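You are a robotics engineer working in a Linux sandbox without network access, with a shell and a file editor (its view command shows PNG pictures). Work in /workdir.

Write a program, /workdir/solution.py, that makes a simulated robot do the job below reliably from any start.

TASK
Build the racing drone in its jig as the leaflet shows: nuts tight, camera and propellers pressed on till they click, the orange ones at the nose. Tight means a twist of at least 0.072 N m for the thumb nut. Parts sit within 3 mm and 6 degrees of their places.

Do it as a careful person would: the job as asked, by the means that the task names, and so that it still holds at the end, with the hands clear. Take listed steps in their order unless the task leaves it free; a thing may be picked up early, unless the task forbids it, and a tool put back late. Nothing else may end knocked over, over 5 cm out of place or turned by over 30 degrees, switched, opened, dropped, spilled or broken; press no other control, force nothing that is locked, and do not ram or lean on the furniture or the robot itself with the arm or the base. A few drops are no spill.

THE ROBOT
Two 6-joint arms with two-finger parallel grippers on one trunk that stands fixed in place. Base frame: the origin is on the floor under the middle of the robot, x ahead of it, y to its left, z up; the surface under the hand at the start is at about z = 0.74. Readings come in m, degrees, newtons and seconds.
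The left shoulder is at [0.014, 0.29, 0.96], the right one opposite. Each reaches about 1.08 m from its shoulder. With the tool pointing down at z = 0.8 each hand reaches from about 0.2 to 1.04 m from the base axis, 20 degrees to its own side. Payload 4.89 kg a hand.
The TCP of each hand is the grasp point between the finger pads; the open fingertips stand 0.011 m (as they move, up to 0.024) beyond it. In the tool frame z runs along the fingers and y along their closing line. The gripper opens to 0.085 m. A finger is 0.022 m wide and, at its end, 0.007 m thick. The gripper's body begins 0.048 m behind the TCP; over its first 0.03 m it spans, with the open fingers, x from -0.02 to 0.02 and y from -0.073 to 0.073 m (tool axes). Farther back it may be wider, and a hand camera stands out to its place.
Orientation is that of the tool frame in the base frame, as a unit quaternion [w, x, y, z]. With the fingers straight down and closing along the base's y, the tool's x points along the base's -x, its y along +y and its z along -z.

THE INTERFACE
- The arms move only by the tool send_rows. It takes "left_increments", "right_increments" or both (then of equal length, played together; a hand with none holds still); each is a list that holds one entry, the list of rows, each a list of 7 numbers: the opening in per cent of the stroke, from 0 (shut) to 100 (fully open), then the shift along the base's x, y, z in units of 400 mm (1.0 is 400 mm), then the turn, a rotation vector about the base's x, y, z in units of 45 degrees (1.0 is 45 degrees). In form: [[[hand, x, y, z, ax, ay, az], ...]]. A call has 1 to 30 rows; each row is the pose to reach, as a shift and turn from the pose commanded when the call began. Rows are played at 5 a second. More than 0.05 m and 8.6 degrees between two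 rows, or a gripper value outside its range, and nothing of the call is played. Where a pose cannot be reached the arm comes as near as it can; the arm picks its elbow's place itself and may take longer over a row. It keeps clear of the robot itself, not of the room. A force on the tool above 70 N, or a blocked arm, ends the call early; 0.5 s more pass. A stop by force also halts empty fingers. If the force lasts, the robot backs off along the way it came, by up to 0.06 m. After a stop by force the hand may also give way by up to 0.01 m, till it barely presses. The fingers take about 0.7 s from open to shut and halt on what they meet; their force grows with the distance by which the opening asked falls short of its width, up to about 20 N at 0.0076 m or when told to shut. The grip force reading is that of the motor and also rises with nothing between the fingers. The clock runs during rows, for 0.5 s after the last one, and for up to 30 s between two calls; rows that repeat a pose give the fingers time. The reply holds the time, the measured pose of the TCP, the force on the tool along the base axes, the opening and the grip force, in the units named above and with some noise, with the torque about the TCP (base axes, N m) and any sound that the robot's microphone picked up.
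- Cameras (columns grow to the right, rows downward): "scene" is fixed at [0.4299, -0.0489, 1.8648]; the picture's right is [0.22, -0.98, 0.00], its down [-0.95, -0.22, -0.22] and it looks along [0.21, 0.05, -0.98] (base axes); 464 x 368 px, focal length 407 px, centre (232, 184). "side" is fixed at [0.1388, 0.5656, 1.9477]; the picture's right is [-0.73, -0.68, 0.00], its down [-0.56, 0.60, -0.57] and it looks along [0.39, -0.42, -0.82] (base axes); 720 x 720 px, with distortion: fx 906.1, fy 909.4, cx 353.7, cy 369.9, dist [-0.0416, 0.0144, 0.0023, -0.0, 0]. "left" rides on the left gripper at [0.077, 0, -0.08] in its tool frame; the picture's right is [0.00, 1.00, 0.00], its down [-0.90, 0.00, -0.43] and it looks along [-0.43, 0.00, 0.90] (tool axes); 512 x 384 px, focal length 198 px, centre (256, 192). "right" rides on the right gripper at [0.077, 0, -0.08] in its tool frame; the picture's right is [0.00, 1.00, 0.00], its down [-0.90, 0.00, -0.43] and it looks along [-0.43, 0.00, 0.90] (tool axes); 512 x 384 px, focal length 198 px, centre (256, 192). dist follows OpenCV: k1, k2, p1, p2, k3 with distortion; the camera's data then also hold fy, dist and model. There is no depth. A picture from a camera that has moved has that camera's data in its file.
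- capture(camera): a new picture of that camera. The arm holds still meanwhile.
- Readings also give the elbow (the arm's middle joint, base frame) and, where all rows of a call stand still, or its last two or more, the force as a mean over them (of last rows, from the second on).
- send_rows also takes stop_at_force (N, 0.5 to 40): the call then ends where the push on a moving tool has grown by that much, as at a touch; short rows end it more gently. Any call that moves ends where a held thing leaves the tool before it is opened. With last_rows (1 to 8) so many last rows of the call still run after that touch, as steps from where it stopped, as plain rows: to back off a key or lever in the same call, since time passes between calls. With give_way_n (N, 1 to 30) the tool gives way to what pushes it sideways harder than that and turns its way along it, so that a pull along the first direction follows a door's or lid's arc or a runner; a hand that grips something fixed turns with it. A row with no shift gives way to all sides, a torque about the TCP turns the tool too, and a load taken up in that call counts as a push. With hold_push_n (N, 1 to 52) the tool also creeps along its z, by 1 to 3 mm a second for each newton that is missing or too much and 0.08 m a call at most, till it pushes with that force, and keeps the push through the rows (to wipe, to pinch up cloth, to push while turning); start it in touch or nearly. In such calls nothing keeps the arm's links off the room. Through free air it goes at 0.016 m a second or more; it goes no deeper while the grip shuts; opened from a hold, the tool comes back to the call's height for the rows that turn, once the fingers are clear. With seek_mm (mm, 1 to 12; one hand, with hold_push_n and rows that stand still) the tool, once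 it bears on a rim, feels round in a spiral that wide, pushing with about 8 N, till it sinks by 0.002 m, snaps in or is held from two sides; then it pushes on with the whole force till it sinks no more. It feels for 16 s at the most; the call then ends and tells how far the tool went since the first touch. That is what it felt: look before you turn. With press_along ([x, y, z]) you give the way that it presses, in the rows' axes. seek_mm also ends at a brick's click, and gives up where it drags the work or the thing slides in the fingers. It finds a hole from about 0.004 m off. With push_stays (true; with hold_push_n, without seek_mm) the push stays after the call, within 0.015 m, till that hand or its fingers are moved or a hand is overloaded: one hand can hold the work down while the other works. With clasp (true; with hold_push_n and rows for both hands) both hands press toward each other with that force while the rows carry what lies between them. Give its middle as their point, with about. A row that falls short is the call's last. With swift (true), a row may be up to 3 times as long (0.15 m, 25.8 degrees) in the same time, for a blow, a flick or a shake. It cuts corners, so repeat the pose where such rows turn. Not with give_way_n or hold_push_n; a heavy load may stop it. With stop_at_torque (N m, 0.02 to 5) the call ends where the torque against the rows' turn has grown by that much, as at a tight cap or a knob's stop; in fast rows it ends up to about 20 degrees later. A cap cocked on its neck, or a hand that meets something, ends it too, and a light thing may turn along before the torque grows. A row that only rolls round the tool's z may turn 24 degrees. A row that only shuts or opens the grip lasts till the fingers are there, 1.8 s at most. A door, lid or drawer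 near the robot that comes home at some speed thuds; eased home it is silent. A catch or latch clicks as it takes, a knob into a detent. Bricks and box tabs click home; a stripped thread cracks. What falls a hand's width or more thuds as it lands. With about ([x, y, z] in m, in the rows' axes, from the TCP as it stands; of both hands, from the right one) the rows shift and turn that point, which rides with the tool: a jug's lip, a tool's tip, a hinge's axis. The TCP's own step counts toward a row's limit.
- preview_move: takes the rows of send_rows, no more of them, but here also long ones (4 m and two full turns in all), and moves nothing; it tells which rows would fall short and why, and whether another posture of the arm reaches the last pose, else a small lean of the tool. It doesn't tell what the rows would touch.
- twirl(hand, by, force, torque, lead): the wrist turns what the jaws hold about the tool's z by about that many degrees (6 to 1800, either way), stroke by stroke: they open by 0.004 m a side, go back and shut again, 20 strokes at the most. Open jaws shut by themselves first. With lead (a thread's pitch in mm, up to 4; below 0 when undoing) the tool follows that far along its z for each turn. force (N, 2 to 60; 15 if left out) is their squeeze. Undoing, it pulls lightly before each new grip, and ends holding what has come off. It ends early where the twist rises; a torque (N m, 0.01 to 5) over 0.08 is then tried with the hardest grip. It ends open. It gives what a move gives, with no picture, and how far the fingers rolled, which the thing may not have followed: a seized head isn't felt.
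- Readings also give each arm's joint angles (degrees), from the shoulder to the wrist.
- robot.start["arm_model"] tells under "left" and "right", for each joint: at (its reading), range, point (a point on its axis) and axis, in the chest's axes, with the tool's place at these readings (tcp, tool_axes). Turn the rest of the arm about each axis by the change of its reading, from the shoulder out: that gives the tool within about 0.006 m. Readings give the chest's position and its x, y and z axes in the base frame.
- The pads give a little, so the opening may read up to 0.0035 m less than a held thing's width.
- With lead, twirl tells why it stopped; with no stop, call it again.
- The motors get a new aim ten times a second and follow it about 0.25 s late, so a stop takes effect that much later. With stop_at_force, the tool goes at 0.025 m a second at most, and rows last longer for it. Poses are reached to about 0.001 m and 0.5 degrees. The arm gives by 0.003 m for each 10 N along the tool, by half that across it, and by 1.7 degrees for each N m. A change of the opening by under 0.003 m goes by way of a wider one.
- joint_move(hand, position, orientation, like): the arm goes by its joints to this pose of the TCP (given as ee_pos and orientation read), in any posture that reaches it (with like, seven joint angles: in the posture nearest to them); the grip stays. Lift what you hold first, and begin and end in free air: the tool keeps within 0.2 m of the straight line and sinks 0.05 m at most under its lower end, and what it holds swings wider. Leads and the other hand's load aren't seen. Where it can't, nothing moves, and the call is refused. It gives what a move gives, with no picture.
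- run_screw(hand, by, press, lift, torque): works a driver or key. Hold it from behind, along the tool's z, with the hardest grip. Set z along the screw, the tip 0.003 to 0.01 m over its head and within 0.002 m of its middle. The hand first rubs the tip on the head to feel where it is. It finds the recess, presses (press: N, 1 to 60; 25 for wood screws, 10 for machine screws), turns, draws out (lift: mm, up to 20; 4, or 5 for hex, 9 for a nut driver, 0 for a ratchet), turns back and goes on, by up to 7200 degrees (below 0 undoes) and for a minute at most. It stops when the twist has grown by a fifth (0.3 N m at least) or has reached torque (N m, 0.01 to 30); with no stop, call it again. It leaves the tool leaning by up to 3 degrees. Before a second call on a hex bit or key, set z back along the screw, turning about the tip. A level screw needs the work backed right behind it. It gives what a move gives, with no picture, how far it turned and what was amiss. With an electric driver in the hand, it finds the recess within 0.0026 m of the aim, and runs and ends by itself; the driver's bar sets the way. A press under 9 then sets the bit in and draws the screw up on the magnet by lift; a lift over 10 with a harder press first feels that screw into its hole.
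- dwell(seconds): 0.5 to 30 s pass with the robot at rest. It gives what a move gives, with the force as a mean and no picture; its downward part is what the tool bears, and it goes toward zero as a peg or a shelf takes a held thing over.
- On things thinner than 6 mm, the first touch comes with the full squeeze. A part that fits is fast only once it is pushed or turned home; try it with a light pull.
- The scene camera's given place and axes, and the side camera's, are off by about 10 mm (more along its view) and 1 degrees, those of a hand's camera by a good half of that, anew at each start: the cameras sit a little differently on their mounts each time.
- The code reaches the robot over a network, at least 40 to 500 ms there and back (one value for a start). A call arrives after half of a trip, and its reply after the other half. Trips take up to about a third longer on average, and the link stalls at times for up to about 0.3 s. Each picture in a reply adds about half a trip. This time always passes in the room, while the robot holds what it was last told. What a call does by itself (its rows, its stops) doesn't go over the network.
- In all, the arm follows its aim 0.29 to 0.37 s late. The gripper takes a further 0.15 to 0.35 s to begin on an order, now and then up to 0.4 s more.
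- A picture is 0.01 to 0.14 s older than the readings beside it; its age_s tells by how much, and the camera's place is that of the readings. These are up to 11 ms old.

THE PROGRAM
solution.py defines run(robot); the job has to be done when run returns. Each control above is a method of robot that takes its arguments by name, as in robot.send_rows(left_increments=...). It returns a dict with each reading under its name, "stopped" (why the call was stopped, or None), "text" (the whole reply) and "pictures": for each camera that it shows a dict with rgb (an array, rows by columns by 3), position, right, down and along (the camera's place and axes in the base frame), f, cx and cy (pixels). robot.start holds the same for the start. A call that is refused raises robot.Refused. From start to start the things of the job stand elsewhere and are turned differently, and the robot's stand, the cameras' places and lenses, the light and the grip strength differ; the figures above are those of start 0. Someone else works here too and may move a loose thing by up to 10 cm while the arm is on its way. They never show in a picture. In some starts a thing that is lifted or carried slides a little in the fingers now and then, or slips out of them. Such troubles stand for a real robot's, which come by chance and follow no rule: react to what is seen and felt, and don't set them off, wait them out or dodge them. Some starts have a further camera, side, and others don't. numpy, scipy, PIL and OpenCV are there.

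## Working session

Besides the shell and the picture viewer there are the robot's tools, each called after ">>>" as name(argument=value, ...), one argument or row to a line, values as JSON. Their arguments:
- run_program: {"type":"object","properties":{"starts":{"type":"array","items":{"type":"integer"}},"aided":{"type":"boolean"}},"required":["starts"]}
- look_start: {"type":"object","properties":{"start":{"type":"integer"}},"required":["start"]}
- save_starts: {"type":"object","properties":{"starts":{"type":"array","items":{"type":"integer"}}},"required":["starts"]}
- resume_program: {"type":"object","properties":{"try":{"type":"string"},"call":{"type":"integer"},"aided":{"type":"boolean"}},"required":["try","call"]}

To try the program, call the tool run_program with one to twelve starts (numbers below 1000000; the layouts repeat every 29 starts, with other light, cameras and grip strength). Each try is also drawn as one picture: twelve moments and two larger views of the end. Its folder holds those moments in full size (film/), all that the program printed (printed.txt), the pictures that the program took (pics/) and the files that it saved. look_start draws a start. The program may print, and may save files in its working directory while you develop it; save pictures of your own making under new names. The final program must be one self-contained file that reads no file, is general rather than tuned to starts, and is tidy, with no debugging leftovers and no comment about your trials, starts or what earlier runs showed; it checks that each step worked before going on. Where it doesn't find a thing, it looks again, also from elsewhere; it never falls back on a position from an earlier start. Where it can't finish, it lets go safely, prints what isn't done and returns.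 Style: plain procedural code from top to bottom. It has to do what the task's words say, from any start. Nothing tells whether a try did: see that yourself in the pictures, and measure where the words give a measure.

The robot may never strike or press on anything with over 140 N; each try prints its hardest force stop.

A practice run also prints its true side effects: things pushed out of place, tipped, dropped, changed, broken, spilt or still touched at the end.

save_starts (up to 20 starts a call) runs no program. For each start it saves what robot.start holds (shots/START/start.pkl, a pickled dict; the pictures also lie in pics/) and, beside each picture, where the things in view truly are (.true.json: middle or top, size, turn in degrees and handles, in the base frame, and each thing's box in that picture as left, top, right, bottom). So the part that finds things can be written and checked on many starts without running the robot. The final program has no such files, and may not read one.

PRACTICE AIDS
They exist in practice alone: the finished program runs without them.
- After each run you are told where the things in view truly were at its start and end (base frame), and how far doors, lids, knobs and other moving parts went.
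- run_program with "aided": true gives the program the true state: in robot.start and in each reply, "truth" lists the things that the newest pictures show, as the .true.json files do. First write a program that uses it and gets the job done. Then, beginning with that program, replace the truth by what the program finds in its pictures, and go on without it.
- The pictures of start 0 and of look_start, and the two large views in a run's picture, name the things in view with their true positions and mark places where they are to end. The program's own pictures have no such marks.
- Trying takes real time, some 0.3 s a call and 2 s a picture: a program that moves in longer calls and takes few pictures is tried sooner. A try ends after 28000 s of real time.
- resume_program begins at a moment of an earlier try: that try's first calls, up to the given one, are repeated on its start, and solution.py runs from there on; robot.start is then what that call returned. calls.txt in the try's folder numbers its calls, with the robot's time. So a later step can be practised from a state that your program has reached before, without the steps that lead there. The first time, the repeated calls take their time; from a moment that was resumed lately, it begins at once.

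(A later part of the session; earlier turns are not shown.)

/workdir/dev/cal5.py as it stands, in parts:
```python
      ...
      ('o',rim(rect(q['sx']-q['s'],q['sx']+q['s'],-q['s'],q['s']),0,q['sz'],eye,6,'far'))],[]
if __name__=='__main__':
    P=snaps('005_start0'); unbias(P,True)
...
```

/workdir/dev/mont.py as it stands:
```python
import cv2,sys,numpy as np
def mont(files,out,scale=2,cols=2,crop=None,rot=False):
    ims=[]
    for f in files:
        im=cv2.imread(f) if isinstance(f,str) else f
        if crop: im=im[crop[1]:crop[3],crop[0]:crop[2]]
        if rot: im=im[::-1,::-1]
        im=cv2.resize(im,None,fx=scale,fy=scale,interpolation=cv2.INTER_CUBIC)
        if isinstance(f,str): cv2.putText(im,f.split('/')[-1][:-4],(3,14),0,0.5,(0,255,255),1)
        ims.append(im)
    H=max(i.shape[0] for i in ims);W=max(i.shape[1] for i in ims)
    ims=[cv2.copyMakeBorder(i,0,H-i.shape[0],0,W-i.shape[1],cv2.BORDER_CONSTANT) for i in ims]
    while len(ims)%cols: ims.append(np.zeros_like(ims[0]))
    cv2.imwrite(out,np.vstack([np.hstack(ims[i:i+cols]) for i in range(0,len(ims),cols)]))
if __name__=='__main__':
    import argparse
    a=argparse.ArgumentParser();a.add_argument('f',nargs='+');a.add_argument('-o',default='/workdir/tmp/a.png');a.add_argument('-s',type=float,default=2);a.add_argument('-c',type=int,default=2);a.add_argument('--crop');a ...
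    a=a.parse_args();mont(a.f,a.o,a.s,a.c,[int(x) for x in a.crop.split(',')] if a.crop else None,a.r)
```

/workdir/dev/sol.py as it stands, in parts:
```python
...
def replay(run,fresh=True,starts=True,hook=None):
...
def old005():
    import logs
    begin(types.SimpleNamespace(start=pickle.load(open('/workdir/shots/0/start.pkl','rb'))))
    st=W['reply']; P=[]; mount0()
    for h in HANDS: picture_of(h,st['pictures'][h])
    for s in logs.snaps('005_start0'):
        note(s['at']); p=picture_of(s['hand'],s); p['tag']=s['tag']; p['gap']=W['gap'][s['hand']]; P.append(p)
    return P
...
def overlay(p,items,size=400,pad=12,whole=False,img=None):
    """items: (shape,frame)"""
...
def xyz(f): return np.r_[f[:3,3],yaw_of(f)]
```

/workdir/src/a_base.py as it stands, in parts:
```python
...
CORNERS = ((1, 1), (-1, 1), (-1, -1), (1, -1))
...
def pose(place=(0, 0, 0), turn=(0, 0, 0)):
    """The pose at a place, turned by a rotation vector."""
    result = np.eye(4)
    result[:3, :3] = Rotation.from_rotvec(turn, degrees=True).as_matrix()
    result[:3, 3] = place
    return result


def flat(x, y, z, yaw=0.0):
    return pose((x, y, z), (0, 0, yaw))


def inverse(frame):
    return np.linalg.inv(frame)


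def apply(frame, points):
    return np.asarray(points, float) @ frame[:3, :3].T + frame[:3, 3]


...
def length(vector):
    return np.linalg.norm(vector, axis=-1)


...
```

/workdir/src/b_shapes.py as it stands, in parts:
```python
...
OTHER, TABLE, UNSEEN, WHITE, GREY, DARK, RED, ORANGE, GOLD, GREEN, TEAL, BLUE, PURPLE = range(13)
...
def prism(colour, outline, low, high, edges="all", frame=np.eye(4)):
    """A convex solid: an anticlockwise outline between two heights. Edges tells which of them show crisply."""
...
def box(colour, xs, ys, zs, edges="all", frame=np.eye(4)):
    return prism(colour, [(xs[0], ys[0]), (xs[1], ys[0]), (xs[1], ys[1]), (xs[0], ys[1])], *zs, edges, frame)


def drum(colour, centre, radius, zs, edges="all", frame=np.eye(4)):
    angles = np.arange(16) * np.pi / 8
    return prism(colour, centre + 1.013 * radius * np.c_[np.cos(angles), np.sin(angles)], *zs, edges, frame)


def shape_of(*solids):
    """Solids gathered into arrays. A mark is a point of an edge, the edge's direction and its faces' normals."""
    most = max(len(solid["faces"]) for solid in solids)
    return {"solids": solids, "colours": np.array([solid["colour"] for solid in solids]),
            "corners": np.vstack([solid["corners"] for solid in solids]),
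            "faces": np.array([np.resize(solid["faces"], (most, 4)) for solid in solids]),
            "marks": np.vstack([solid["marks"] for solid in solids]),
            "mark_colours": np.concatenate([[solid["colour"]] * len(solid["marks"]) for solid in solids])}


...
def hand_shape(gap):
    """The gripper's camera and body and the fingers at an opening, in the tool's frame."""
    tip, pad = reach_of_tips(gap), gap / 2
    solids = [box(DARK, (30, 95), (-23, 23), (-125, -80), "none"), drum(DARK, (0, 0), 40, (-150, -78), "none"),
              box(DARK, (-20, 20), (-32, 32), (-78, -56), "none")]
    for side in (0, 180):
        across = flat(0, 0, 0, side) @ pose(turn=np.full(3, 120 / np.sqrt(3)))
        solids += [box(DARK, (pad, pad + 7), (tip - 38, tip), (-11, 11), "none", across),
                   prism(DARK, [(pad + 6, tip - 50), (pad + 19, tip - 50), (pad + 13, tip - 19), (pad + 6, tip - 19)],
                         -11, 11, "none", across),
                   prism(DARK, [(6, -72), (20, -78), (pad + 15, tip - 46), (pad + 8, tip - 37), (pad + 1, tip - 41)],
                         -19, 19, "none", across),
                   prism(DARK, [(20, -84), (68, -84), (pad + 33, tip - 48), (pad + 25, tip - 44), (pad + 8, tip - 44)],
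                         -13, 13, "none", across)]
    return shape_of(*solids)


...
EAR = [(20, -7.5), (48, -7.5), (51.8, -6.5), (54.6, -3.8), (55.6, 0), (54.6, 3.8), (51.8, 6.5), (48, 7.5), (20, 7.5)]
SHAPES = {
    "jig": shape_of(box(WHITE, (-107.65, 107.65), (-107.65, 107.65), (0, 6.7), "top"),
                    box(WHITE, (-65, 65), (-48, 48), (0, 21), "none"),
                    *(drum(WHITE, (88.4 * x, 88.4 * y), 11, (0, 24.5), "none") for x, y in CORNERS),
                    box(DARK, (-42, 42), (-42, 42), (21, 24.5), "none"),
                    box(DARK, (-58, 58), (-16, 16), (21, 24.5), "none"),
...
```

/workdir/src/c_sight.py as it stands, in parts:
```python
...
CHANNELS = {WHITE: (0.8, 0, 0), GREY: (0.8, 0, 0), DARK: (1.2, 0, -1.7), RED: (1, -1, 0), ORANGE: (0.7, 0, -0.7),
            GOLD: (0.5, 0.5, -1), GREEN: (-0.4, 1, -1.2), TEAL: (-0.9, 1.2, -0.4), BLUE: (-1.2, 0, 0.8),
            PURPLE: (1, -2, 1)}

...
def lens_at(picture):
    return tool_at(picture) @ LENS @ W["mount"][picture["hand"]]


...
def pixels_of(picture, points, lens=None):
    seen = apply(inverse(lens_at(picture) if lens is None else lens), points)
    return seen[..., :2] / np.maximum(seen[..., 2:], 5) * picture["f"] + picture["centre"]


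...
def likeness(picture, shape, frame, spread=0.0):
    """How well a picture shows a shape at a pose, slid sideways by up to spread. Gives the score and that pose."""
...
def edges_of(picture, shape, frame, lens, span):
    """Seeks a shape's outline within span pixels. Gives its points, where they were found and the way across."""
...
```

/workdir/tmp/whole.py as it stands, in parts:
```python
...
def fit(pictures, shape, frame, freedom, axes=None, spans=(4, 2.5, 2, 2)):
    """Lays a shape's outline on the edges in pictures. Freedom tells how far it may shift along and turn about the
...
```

View /workdir/tmp/a.png

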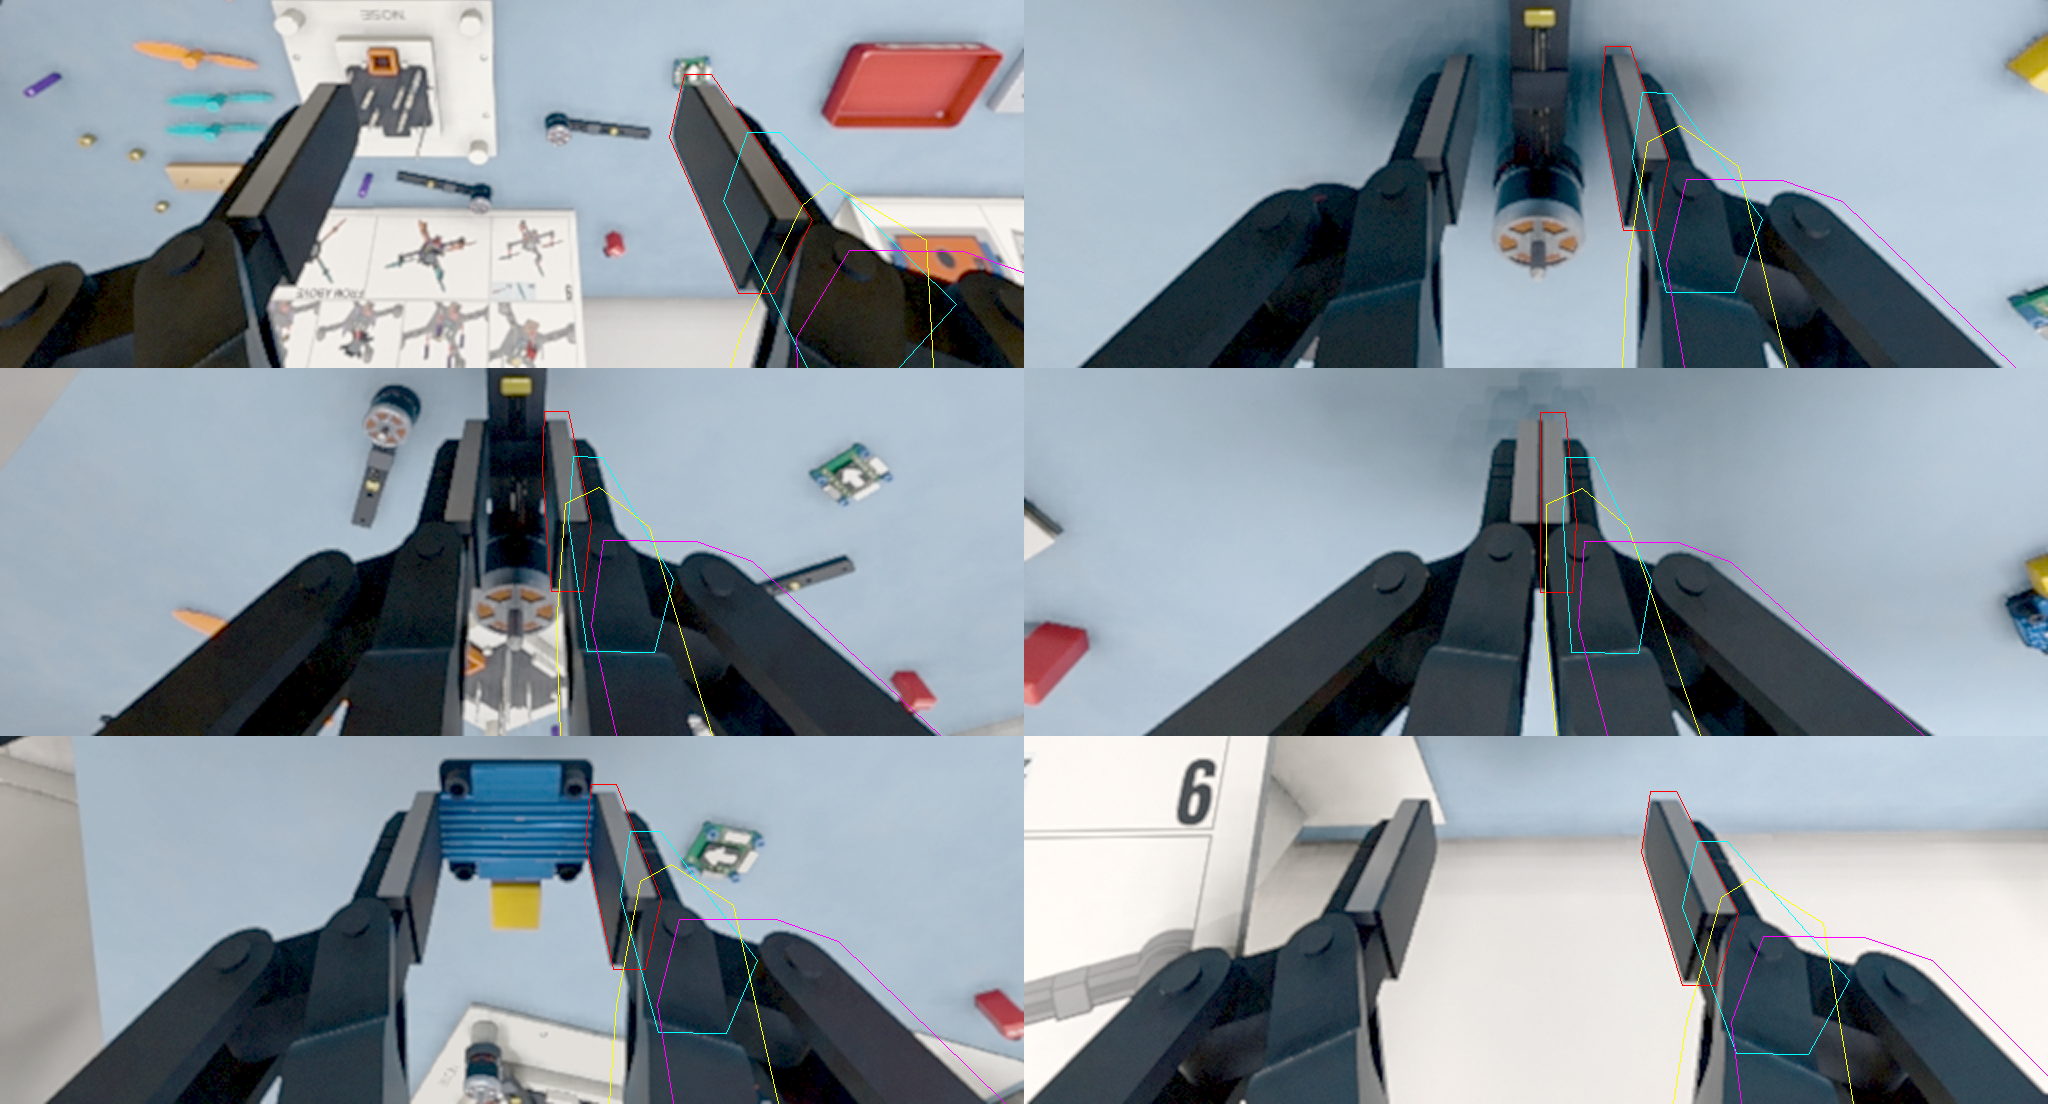

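```bash
cd /workdir; python3 - <<'EOF'
s=open('src/b_shapes.py').read()
s=s.replace('''prism(DARK, [(pad + 6, tip - 50), (pad + 19, tip - 50), (pad + 13, tip - 19), (pad + 6, tip - 19)],
                         -11, 11, "none", across),''','''prism(DARK, [(pad + 6, tip - 48), (pad + 17, tip - 48), (pad + 14, tip - 9), (pad + 6, tip - 6)],
                         -8, 8, "none", across),''').replace("(6, -72), (20, -78), (pad + 15, tip - 46), (pad + 8, tip - 37), (pad + 1, tip - 41)","(8, -72), (20, -78), (pad + 13, tip - 46), (pad + 7, tip - 39), (pad + 2, tip - 44)").replace("-19, 19, \"none\", across","-18, 18, \"none\", across")
open('src/b_shapes.py','w').write(s)
EOF
cat > dev/dims.py <<'EOF'
from sol import *
def dimfit(pics,make,d,frame,freedom,free=None,spans=(4,3,2,2,2,2)):
    """joint fit of dims and pose; point motion under a dim change is found by matching marks"""
    d=dict(d); free=list(free or d)
    for span in spans:
        S=make(**d); frame,_,met=fit(pics,S,frame,freedom,spans=(span,))
        rows=[];rs=[];cols=[]
        V=[]
        for k in free:
            S2=make(**{**d,k:d[k]+1e-4})
            if len(S2['marks'])!=len(S['marks']): S2=make(**{**d,k:d[k]-1e-4}); V.append((S['marks'][:,0]-S2['marks'][:,0])/1e-4)
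            else: V.append((S2['marks'][:,0]-S['marks'][:,0])/1e-4)
        for p in pics:
            pts,found,ac,_=edges_of(p,S,frame,lens_at(p),span)
            idx=np.array([np.argmin(length(S['marks'][:,0]-q)) for q in pts],int)
            f=lambda Q,F=frame:((pixels_of(p,apply(F,Q))-found)*ac).sum(1)
            r=f(pts); J=[(f(pts+1e-3*v[idx])-r)/1e-3 for v in V]
            c=pose(frame[:3,3])
            J+=[(f(pts,c@pose(1e-3*e[:3],1e-3*e[3:])@inverse(c)@frame)-r)/1e-3 for e in np.eye(6)[np.array(freedom)>0]]
            rows.append(np.array(J).T); rs.append(r); cols.append(S['mark_colours'][idx])
        J=np.vstack(rows); r=np.concatenate(rs); dx=np.zeros(J.shape[1])
        for it in range(8):
            w=1/(1+((r+J@dx)/(0.9 if it<3 else 0.35))**2); H=(J.T*w)@J+0.05*np.eye(len(dx)); dx=-np.linalg.solve(H,J.T@(w*r))
        for k,v in zip(free,dx): d[k]+=v
    S=make(**d); frame,_,met=fit(pics,S,frame,freedom,spans=(2,))
    sd=np.sqrt(np.diag(np.linalg.inv(H)))*0.3; C=np.concatenate(cols); rr=r+J@dx
    print(' '.join(f'{k}={d[k]:.2f}({e:.2f})' for k,e in zip(free,sd)),'| pose',xyz(frame),'met %.2f'%met,{int(c):(int((C==c).sum()),round(float(np.median(np.abs(rr[C==c]))),2)) for c in set(C)})
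    return S,frame
FLAT=(5,5,0,0,0,5)
if __name__=='__main__':
    P=old005(); Q=replay('009',False); ims=[]
    def go(pics,make,d,frame,freedom=FLAT,free=None,show=(0,1,2)):
        S,f=dimfit(pics,make,d,frame,freedom,free); ims.extend(overlay(pics[i],[(S,f)],330) for i in show); return f
    ROUND=(5,5,0,0,0,0)
    go(P[13:17],lambda r,h:shape_of(drum(PURPLE,(0,0),r,(0,h))),dict(r=6,h=30),flat(631,-269,740),ROUND)
    go(P[25:29],lambda r,h:shape_of(drum(GOLD,(0,0),r,(0,h))),dict(r=7.5,h=10),flat(971,-272,740),ROUND)
    def prop(c): return lambda r,h,z0,z1,w1,w2,w3,w4,w5,L:shape_of(drum(c,(0,0),r,(0,h)),*(prism(c,[(8,-w1),(20,-w2),(34,-w3),(50,-w4),(L,-w5),(L,w5),(50,w4),(34,w3),(20,w2),(8,w1)],z0,z0+z1,frame=flat(0,0,0,y)) for y in (0,180)))
    pd=dict(r=7,h=17,z0=4,z1=2,w1=3,w2=6.5,w3=7.5,w4=5.5,w5=1.5,L=63)
    for pics,c,fr in ((P[17:21],ORANGE,flat(599,-194,740,-166)),(P[21:25],TEAL,flat(788,-232,740,-87))):
        go(pics,prop(c),pd,fr)
    go(P[29:33],lambda a,b,t,bx,by,h,w:shape_of(box(DARK,(-a,a),(-b,b),(0,t)),box(GREY,(-bx,bx),(-by,by),(t,h),'top'),*(prism(DARK,[(x if x<30 else 48+(x-48)*w/7.5,y*w/7.5) for x,y in EAR],0,t,frame=flat(0,0,0,y)) for y in (45,135,225,315))),dict(a=48,b=19,t=3,bx=20,by=18,h=10,w=7.5),flat(642,-458,740,47))
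    best=max(((P[44],flat(x,y,740,a)@flat(-77.5,0,0)) for x,y,a in ((512,198,-40),(541,53,119),(830,197,-99))),key=lambda t:likeness(t[0],SHAPES['arm'],t[1])[0] if length(pixels_of(t[0],t[1][:3,3])-256)<200 else -9)[1]
    go(P[44:49],lambda x0,w,t,p0,p1,pw,ph,rb,tb,rm,h:shape_of(box(DARK,(x0,115),(-w,w),(0,t)),box(GOLD,(p0,p1),(-pw,pw),(t,ph)),drum(DARK,(125,0),rb,(0,tb)),drum(DARK,(125,0),rm,(tb,h-4)),drum(GREY,(125,0),rm,(h-4,h),'top')),dict(x0=14.7,w=8,t=5,p0=56,p1=61,pw=4,ph=8,rb=15.5,tb=5,rm=14,h=23),best)
    go(P[49:54],lambda a,t,p0,p1,pw,pz,ph,l,w,h1,h2:shape_of(box(DARK,(-a,a),(-a,a),(0,t)),box(GOLD,(p0,p1),(-pw,pw),(pz,ph)),box(BLUE,(-l,l),(-w,w),(t,h1)),box(BLUE,(-w,w),(-l,l),(t,h2))),dict(a=21,t=2,p0=21,p1=41,pw=8,pz=0,ph=8,l=20,w=11,h1=5,h2=8),flat(595,331,740,-68)@flat(-10,0,0))
    go(P[54:59],lambda a,t,x0,x1,x2,hw,sw,z,c0,c1,cw,cw2,cz:shape_of(box(GREEN,(-a,a),(-a,a),(0,t)),prism(WHITE,[(x0,0),(x1,-hw),(x1,hw)],z-.2,z),box(WHITE,(x1,x2),(-sw,sw),(z-.2,z)),box(WHITE,(c0,c1),(-cw,cw),(2,cz),'top'),box(WHITE,(-cw2,cw2),(c0,c1),(2,cz),'top')),dict(a=19,t=2,x0=-13,x1=-3,x2=7.5,hw=7,sw=2.7,z=6,c0=13.3,c1=18.8,cw=8.3,cw2=7.3,cz=6),flat(749,290,740,8))
    pics=[q for q in Q if q['tag']=='camera']+P[59:63]
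    b=max((likeness(pics[0],SHAPES['camera'],flat(1030,240,740,y),30) for y in range(0,360,10)),key=lambda t:t[0]); print(b[0],xyz(b[1]))
    go(pics,lambda a,b,h,r,l,z:shape_of(box(RED,(-a,a),(-b,b),(0,h)),drum(DARK,(0,0),r,(a,l),frame=pose((0,0,z),(0,-90,0)))),dict(a=9.5,b=9.5,h=26,r=7,l=19,z=17),b[1],show=(0,3,4))
    mont(ims,'/workdir/tmp/a.png',1,6)
EOF
cd dev; time python3 dims.py
```

```text
r=5.43(0.02) h=29.48(0.10) | pose [ 630.73 -268.92  740.      0.  ] met 0.99 {12: (152, 0.17)}
r=6.72(0.11) h=7.88(0.22) | pose [ 973.49 -269.58  740.      0.  ] met 1.00 {8: (44, 0.12)}
r=7.26(0.03) h=16.46(0.12) z0=7.53(0.10) z1=-3.37(0.16) w1=4.18(0.14) w2=7.07(0.08) w3=7.89(0.05) w4=6.54(0.05) w5=2.92(0.08) L=64.02(0.08) | pose [ 599.09 -194.34  740.   -165.14] met 0.65 {7: (384, 0.32)}
r=7.21(0.03) h=16.41(0.11) z0=7.15(0.11) z1=-4.10(0.16) w1=4.13(0.12) w2=7.22(0.09) w3=7.74(0.07) w4=7.03(0.07) w5=2.83(0.11) L=64.70(0.10) | pose [ 788.13 -232.13  740.    -87.1 ] met 0.59 {10: (373, 0.39)}
a=48.01(0.02) b=19.11(0.04) t=2.98(0.04) bx=20.06(0.08) by=17.74(0.03) h=9.05(0.10) w=7.98(0.02) | pose [ 641.43 -458.12  740.     46.66] met 0.94 {4: (141, 0.11), 5: (533, 0.18)}
x0=13.64(0.08) w=7.92(0.02) t=5.06(0.08) p0=56.78(0.11) p1=60.41(0.12) pw=3.35(0.08) ph=8.24(0.22) rb=15.31(0.03) tb=9.68(0.45) rm=12.71(0.04) h=24.85(0.15) | pose [578.14 -13.91 740.   119.05] met 0.87 {8: (38, 0.15), 4: (78, 0.16), 5: (381, 0.14)}
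a=20.42(0.03) t=5.12(0.08) p0=20.73(1.34) p1=40.67(0.07) pw=7.78(0.04) pz=1.76(0.16) ph=8.05(0.10) l=20.66(0.03) w=11.56(0.04) h1=7.35(0.11) h2=6.29(0.10) | pose [591.05 339.57 740.   -68.05] met 0.73 {8: (106, 0.13), 11: (253, 0.29), 5: (135, 0.51)}
a=18.30(0.03) t=5.59(0.12) x0=-13.51(0.14) x1=-3.67(0.08) x2=6.43(0.09) hw=6.92(0.09) sw=2.57(0.04) z=8.97(0.07) c0=13.09(0.07) c1=18.33(0.09) cw=8.11(0.09) cw2=7.05(0.10) cz=8.74(0.14) | pose [748.85 289.99 740.     7.95] met 0.70 {9: (174, 0.3), 3: (191, 0.16)}
0.6932300442192033 [1034.83  237.12  740.    150.  ]
a=9.07(0.04) b=9.04(0.03) h=23.72(0.11) r=6.38(0.07) l=17.80(0.15) z=15.87(0.22) | pose [1036.12  237.84  740.    141.73] met 0.96 {5: (75, 0.33), 6: (322, 0.18)}
real	0m9.301s
user	0m9.182s
sys	0m0.508s
```

View /workdir/tmp/a.png

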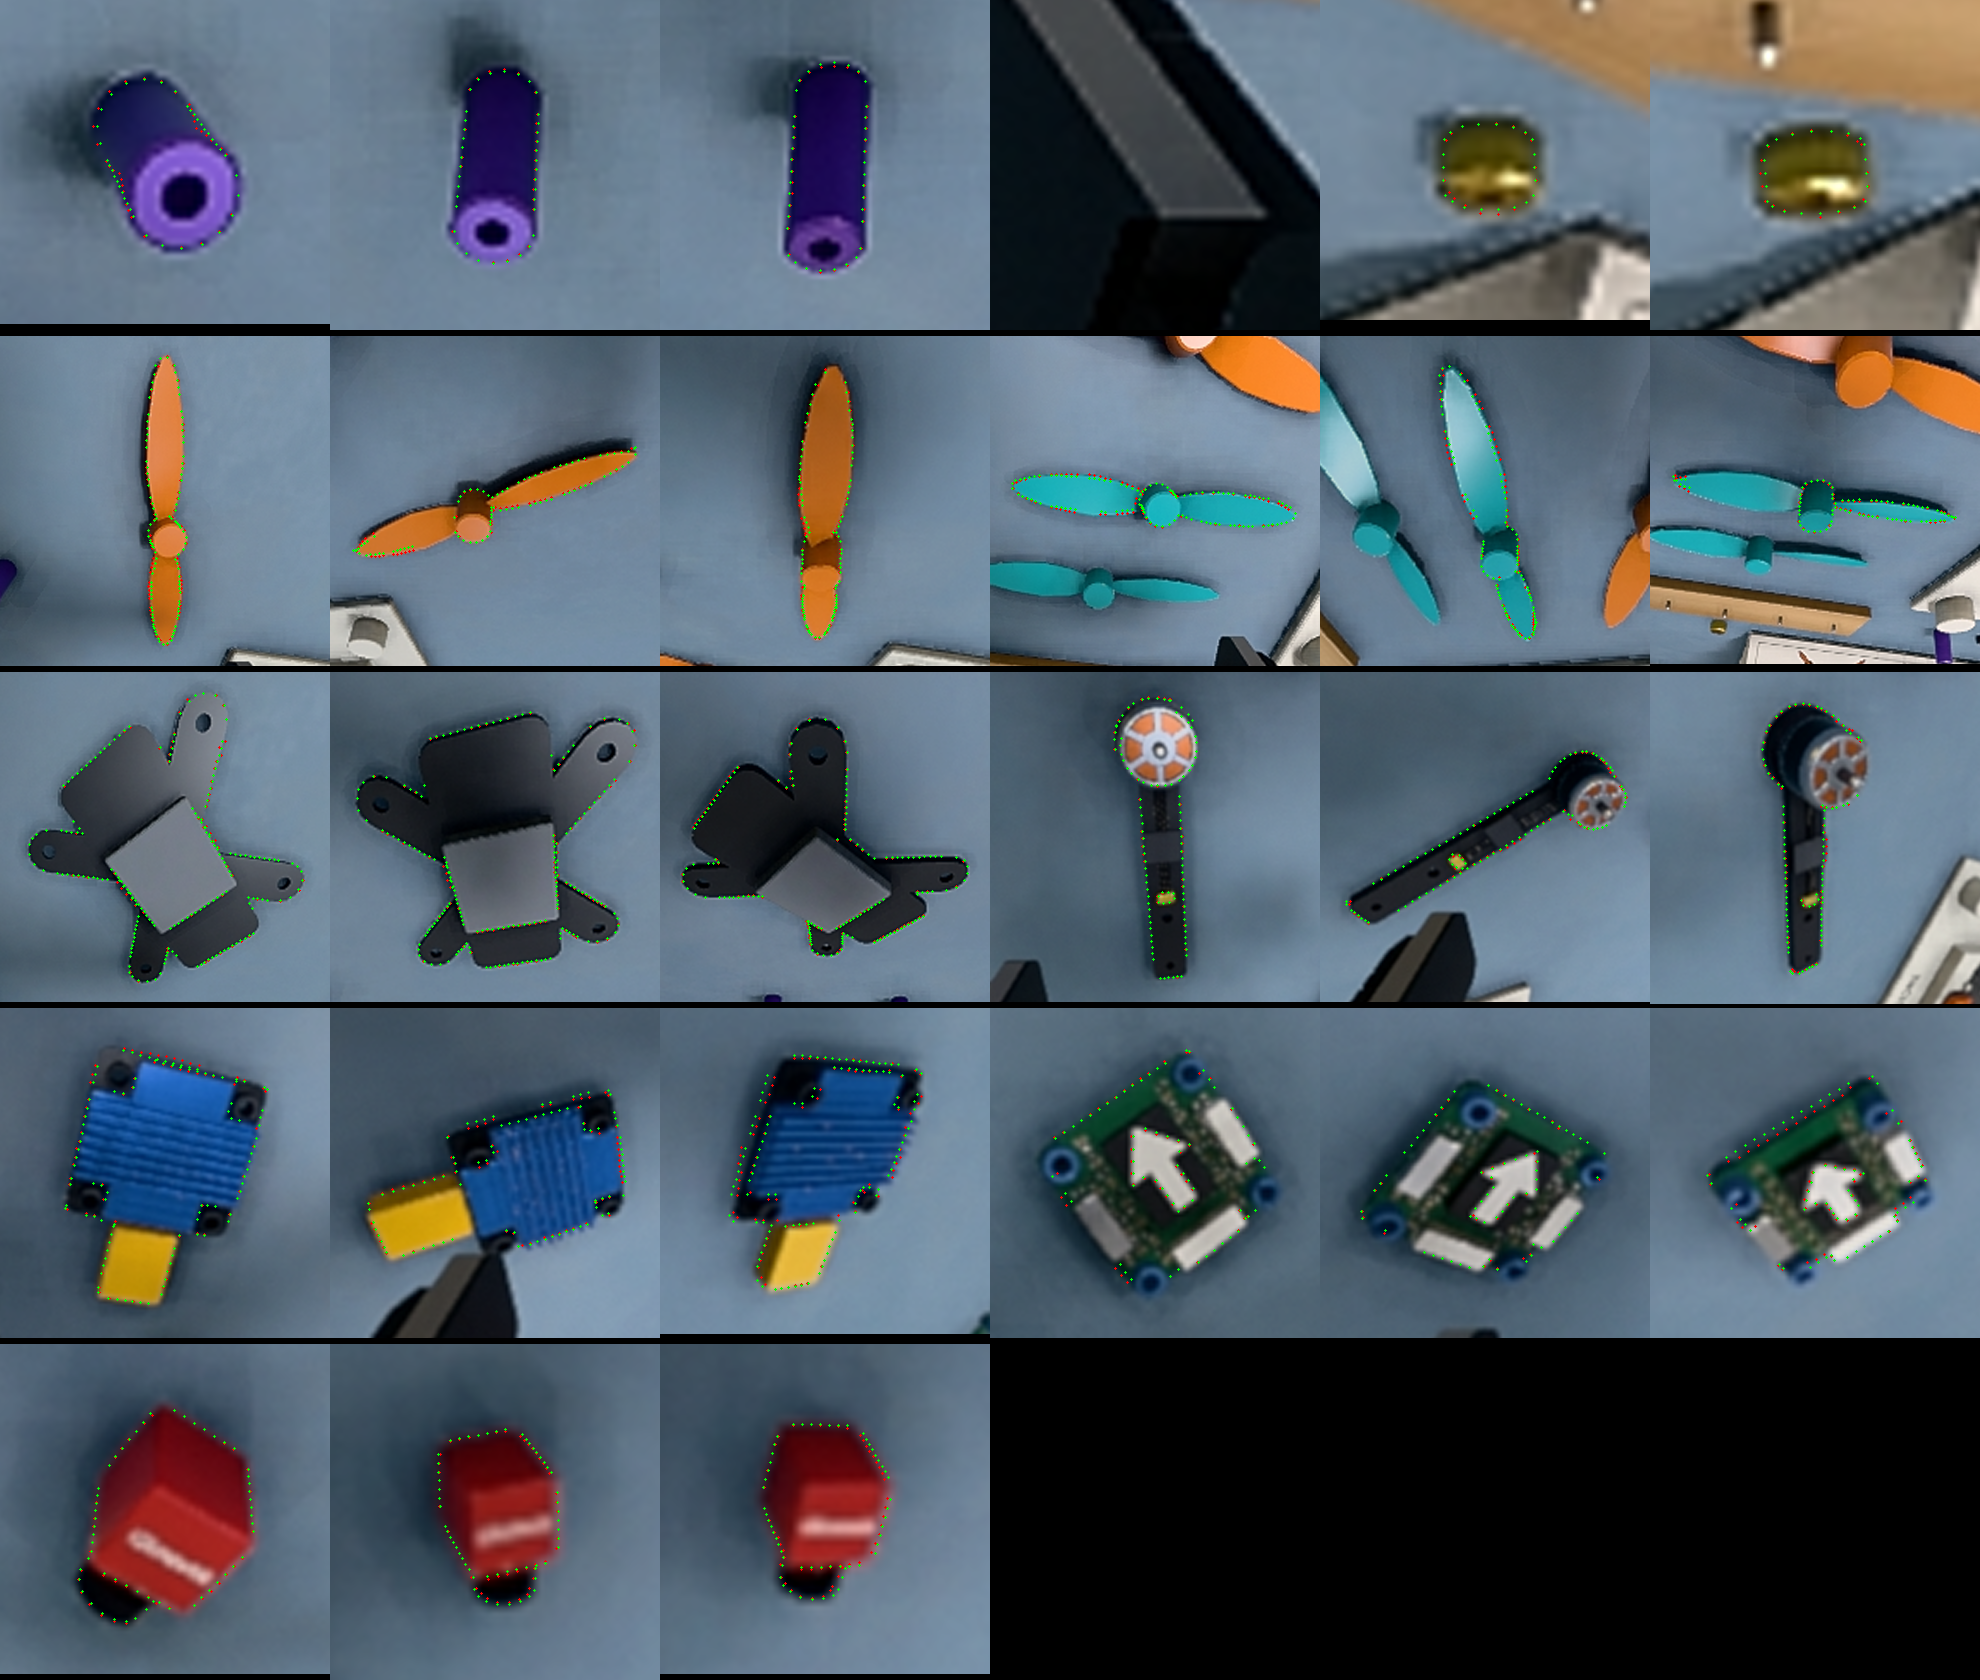

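```bash
cd /workdir; sed -i 's/GOLD: (0.5, 0.5, -1)/GOLD: (0.35, 0.35, -1)/; s/PURPLE: (1, -2, 1)/PURPLE: (0.6, -1.6, 0.6)/' src/c_sight.py; cat > dev/dims2.py <<'EOF'
from dims import *
P=old005(); ims=[]
def go(pics,make,d,frame,freedom=FLAT,free=None,show=(0,1,2)):
    S,f=dimfit(pics,make,d,frame,freedom,free); ims.extend(overlay(pics[i],[(S,f)],330) for i in show); return f
ROUND=(5,5,0,0,0,0)
go(P[13:17],lambda r,h:shape_of(drum(PURPLE,(0,0),r,(0,h))),dict(r=6,h=30),flat(631,-269,740),ROUND,show=())
go(P[25:29],lambda r,h:shape_of(drum(GOLD,(0,0),r,(0,h))),dict(r=7.5,h=10),flat(971,-272,740),ROUND,show=())
def prop(c): return lambda r,h,z,tilt,w1,w2,w3,w4,w5,L,sk:shape_of(drum(c,(0,0),r,(0,h)),*(prism(c,[(8,-w1),(20,-w2+sk),(34,-w3+sk),(50,-w4+sk),(L,-w5),(L,w5),(50,w4+sk),(34,w3+sk),(20,w2+sk),(8,w1)],-0.5,0.5,frame=flat(0,0,z,y)@pose(turn=(tilt,0,0))) for y in (0,180)))
pd=dict(r=7,h=17,z=5,tilt=0,w1=3,w2=6.5,w3=7.5,w4=5.5,w5=1.5,L=63,sk=0)
for pics,c,fr in ((P[17:21],ORANGE,flat(599,-194,740,-166)),(P[21:25],TEAL,flat(788,-232,740,-87))):
    go(pics,prop(c),pd,fr)
go(P[49:54],lambda p1,pw,pz,ph,l,w,h1,l2,h2:shape_of(box(DARK,(-21,21),(-21,21),(0,2),'none'),box(GOLD,(21,p1),(-pw,pw),(pz,ph)),box(BLUE,(-l,l),(-w,w),(2,h1),'top'),box(BLUE,(-w,w),(-l2,l2),(2,h2),'top')),dict(p1=41,pw=8,pz=0,ph=8,l=20,w=11,h1=5,l2=20,h2=8),flat(595,331,740,-68)@flat(-10,0,0),show=(0,1,2,3,4))
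for i in (25,26,27,28): 
    n=[(likeness(P[i],SHAPES['nut'],flat(x,y,740),40)) for x,y in ((971,-272),(880,-380),(960,-400))]
    print([(round(float(a),2),xyz(b)[:2]) for a,b in n])
ims.append(overlay(P[28],[(SHAPES['nut'],n[1][1])],330))
mont(ims,'/workdir/tmp/a.png',1,6)
EOF
cd dev; python3 dims2.py
```

```text
r=5.72(0.02) h=29.36(0.10) | pose [ 630.75 -268.92  740.      0.  ] met 1.00 {12: (152, 0.15)}
r=7.27(0.11) h=8.46(0.21) | pose [ 972.53 -270.59  740.      0.  ] met 1.00 {8: (44, 0.11)}Traceback (most recent call last):
  File "/workdir/dev/dims2.py", line 11, in <module>
    go(pics,prop(c),pd,fr)
    ~~^^^^^^^^^^^^^^^^^^^^
  File "/workdir/dev/dims2.py", line 4, in go
    S,f=dimfit(pics,make,d,frame,freedom,free); ims.extend(overlay(pics[i],[(S,f)],330) for i in show); return f
        ~~~~~~^^^^^^^^^^^^^^^^^^^^^^^^^^^^^^^^
  File "/workdir/dev/dims.py", line 11, in dimfit
    if len(S2['marks'])!=len(S['marks']): S2=make(**{**d,k:d[k]-1e-4}); V.append((S['marks'][:,0]-S2['marks'][:,0])/1e-4)
                                                                                  ~~~~~~~~~~~~~~~^~~~~~~~~~~~~~~~~
ValueError: operands could not be broadcast together with shapes (328,3) (324,3) 
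```

```bash
cd /workdir/dev; sed -i 's/d=dict(d); free=list/d={k:v+0.0137*(i+1) for i,(k,v) in enumerate(d.items())}; free=list/' dims.py; python3 dims2.py
```

```text
r=5.72(0.02) h=29.36(0.10) | pose [ 630.75 -268.92  740.      0.  ] met 1.00 {12: (152, 0.15)}
r=7.27(0.11) h=8.46(0.21) | pose [ 972.53 -270.59  740.      0.  ] met 1.00 {8: (44, 0.11)}
r=7.19(0.03) h=16.73(0.13) z=4.99(0.04) tilt=20.77(0.34) w1=4.62(0.11) w2=7.77(0.06) w3=8.40(0.05) w4=6.69(0.05) w5=2.16(0.07) L=63.39(0.08) sk=0.13(0.04) | pose [ 598.9  -194.45  740.   -165.65] met 0.89 {7: (416, 0.25)}
r=7.23(0.03) h=16.31(0.11) z=4.82(0.06) tilt=21.77(0.31) w1=4.77(0.10) w2=7.80(0.06) w3=8.52(0.05) w4=6.64(0.06) w5=2.12(0.10) L=63.44(0.14) sk=0.10(0.05) | pose [ 788.21 -232.09  740.    -87.36] met 0.87 {10: (411, 0.31)}
p1=40.25(0.08) pw=7.70(0.04) pz=1.46(0.13) ph=7.81(0.09) l=20.27(0.07) w=11.71(0.06) h1=7.33(0.13) l2=20.74(0.05) h2=6.02(0.12) | pose [591.22 339.29 740.   -68.1 ] met 0.92 {8: (110, 0.1), 11: (150, 0.19)}
[(0.02, array([ 924.26, -263.2 ])), (0.92, array([ 852.67, -414.61])), (0.52, array([ 975.77, -371.34]))]
[(0.48, array([ 971., -272.])), (0.76, array([ 852.72, -413.37])), (0.27, array([ 974.  , -372.16]))]
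[(0.44, array([ 895.89, -290.63])), (0.86, array([ 852.46, -413.56])), (0.3, array([ 976.74, -371.68]))]
[(0.0, array([ 938.32, -277.7 ])), (0.96, array([ 876.63, -364.43])), (0.12, array([ 972.58, -375.53]))]
```

View /workdir/tmp/a.png

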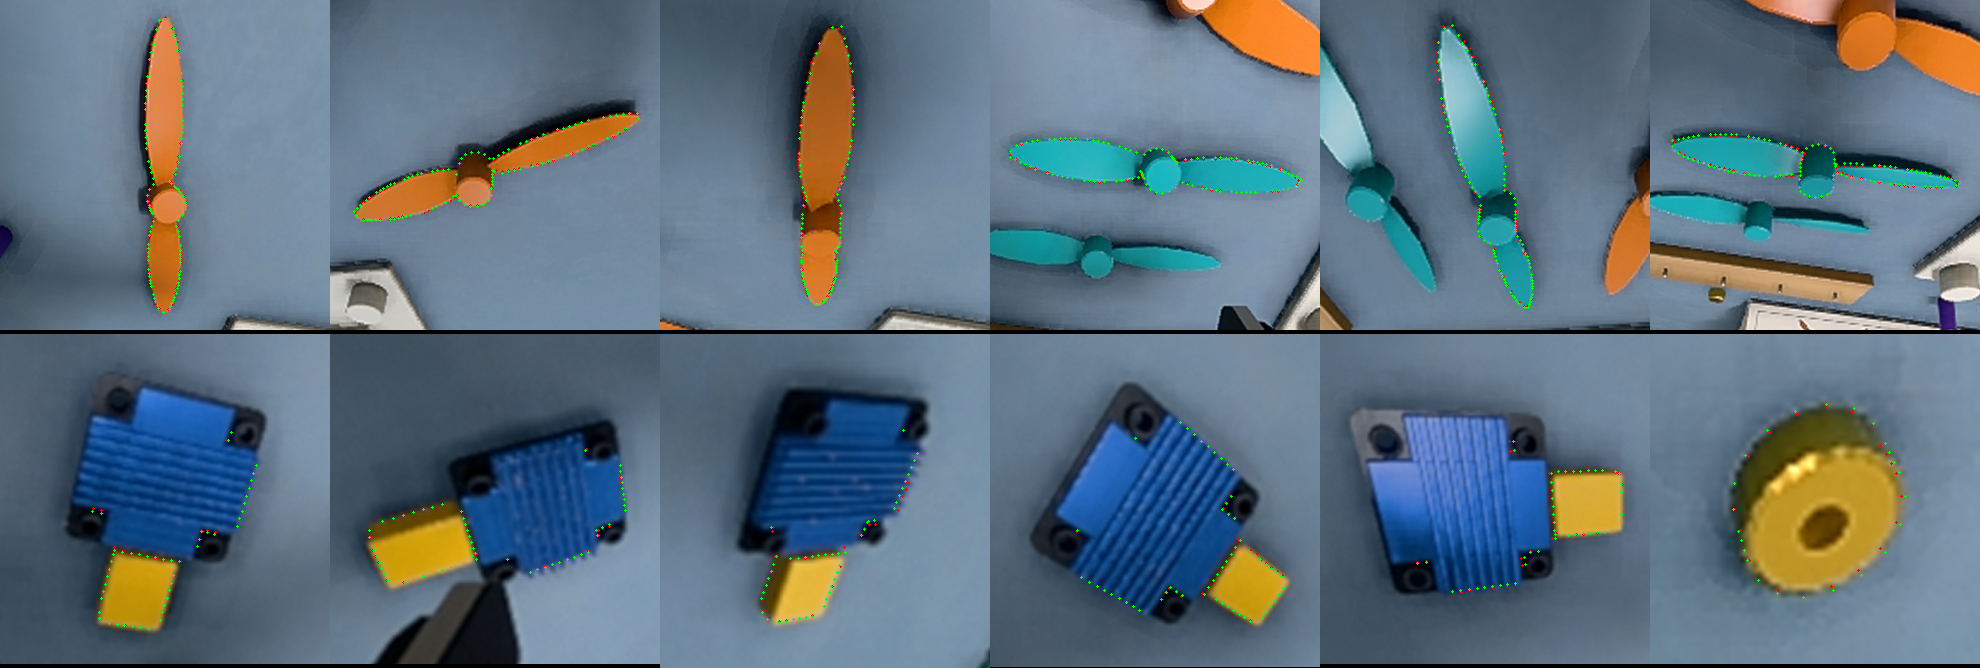

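```bash
cd /workdir/dev; cat > dims3.py <<'EOF'
from dims import *
P=old005(); ims=[]
def go(pics,make,d,frame,freedom=FLAT,free=None,show=(0,1,2)):
    S,f=dimfit(pics,make,d,frame,freedom,free); ims.extend(overlay(pics[i],[(S,f)],330) for i in show); return f
ROUND=(5,5,0,0,0,0)
for xy in ((852.6,-413.8),(876.6,-364.4)):
    go(P[25:29]+P[21:25],lambda r,z,h:shape_of(drum(GOLD,(0,0),r,(z,h))),dict(r=7.5,z=1,h=10),flat(*xy,740),ROUND,show=(0,1,2))
go(P[54:59],lambda g,gz,x0,x1,x2,hw,sw,z,c0,c1,cw,cw2,cz,d0,d1:shape_of(*(drum(DARK,(15.25*x,15.25*y),g,(gz-0.1,gz)) for x,y in CORNERS),prism(WHITE,[(x0,0),(x1,-hw),(x1,hw)],z-.2,z),box(WHITE,(x1,x2),(-sw,sw),(z-.2,z)),box(WHITE,(c0,c1),(-cw,cw),(cz-0.2,cz)),box(WHITE,(-cw2,cw2),(d0,d1),(cz-0.2,cz))),dict(g=1.9,gz=8.5,x0=-13.5,x1=-3.6,x2=6.5,hw=7,sw=2.6,z=9,c0=13.1,c1=18.3,cw=8.1,cw2=7.1,cz=8.7,d0=13.1,d1=18.3),flat(748.85,290,740,8))
go(P[49:54],lambda p1,pw,pz,ph,l,l1,w,w2,h1,l2,h2:shape_of(box(DARK,(-21,21),(-21,21),(0,2),'none'),box(GOLD,(21,p1),(-pw,pw),(pz,ph)),box(BLUE,(-l,l1),(-w,w),(3,h1)),box(BLUE,(-w2,w2),(-l2,l2),(3,h2))),dict(p1=40.3,pw=7.7,pz=1.5,ph=8,l=20,l1=20,w=11.5,w2=11.5,h1=5,l2=20,h2=7),flat(591.2,339.5,740,-68))
mont(ims,'/workdir/tmp/a.png',1,6)
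EOF
python3 dims3.py
```

```text
r=7.39(0.03) z=0.79(0.09) h=9.40(0.09) | pose [ 852.48 -414.05  740.      0.  ] met 0.98 {8: (154, 0.22)}
r=7.31(0.04) z=0.90(0.10) h=9.43(0.09) | pose [ 876.43 -364.71  740.      0.  ] met 0.99 {8: (154, 0.19)}
g=1.29(0.01) gz=8.98(0.04) x0=-13.67(0.13) x1=-3.78(0.08) x2=6.32(0.08) hw=6.90(0.09) sw=2.58(0.04) z=8.95(0.07) c0=12.89(0.05) c1=18.25(0.05) cw=8.11(0.05) cw2=7.04(0.05) cz=8.51(0.06) d0=13.33(0.06) d1=18.66(0.05) | pose [748.99 290.02 740.     8.12] met 0.91 {3: (284, 0.16), 5: (330, 0.21)}
p1=40.53(0.08) pw=7.70(0.04) pz=1.50(0.13) ph=7.81(0.09) l=19.88(0.07) l1=20.60(0.08) w=11.61(0.05) w2=11.01(0.06) h1=7.32(0.11) l2=20.58(0.04) h2=6.50(0.12) | pose [591.09 339.54 740.   -68.07] met 0.83 {8: (108, 0.09), 11: (263, 0.3)}
```

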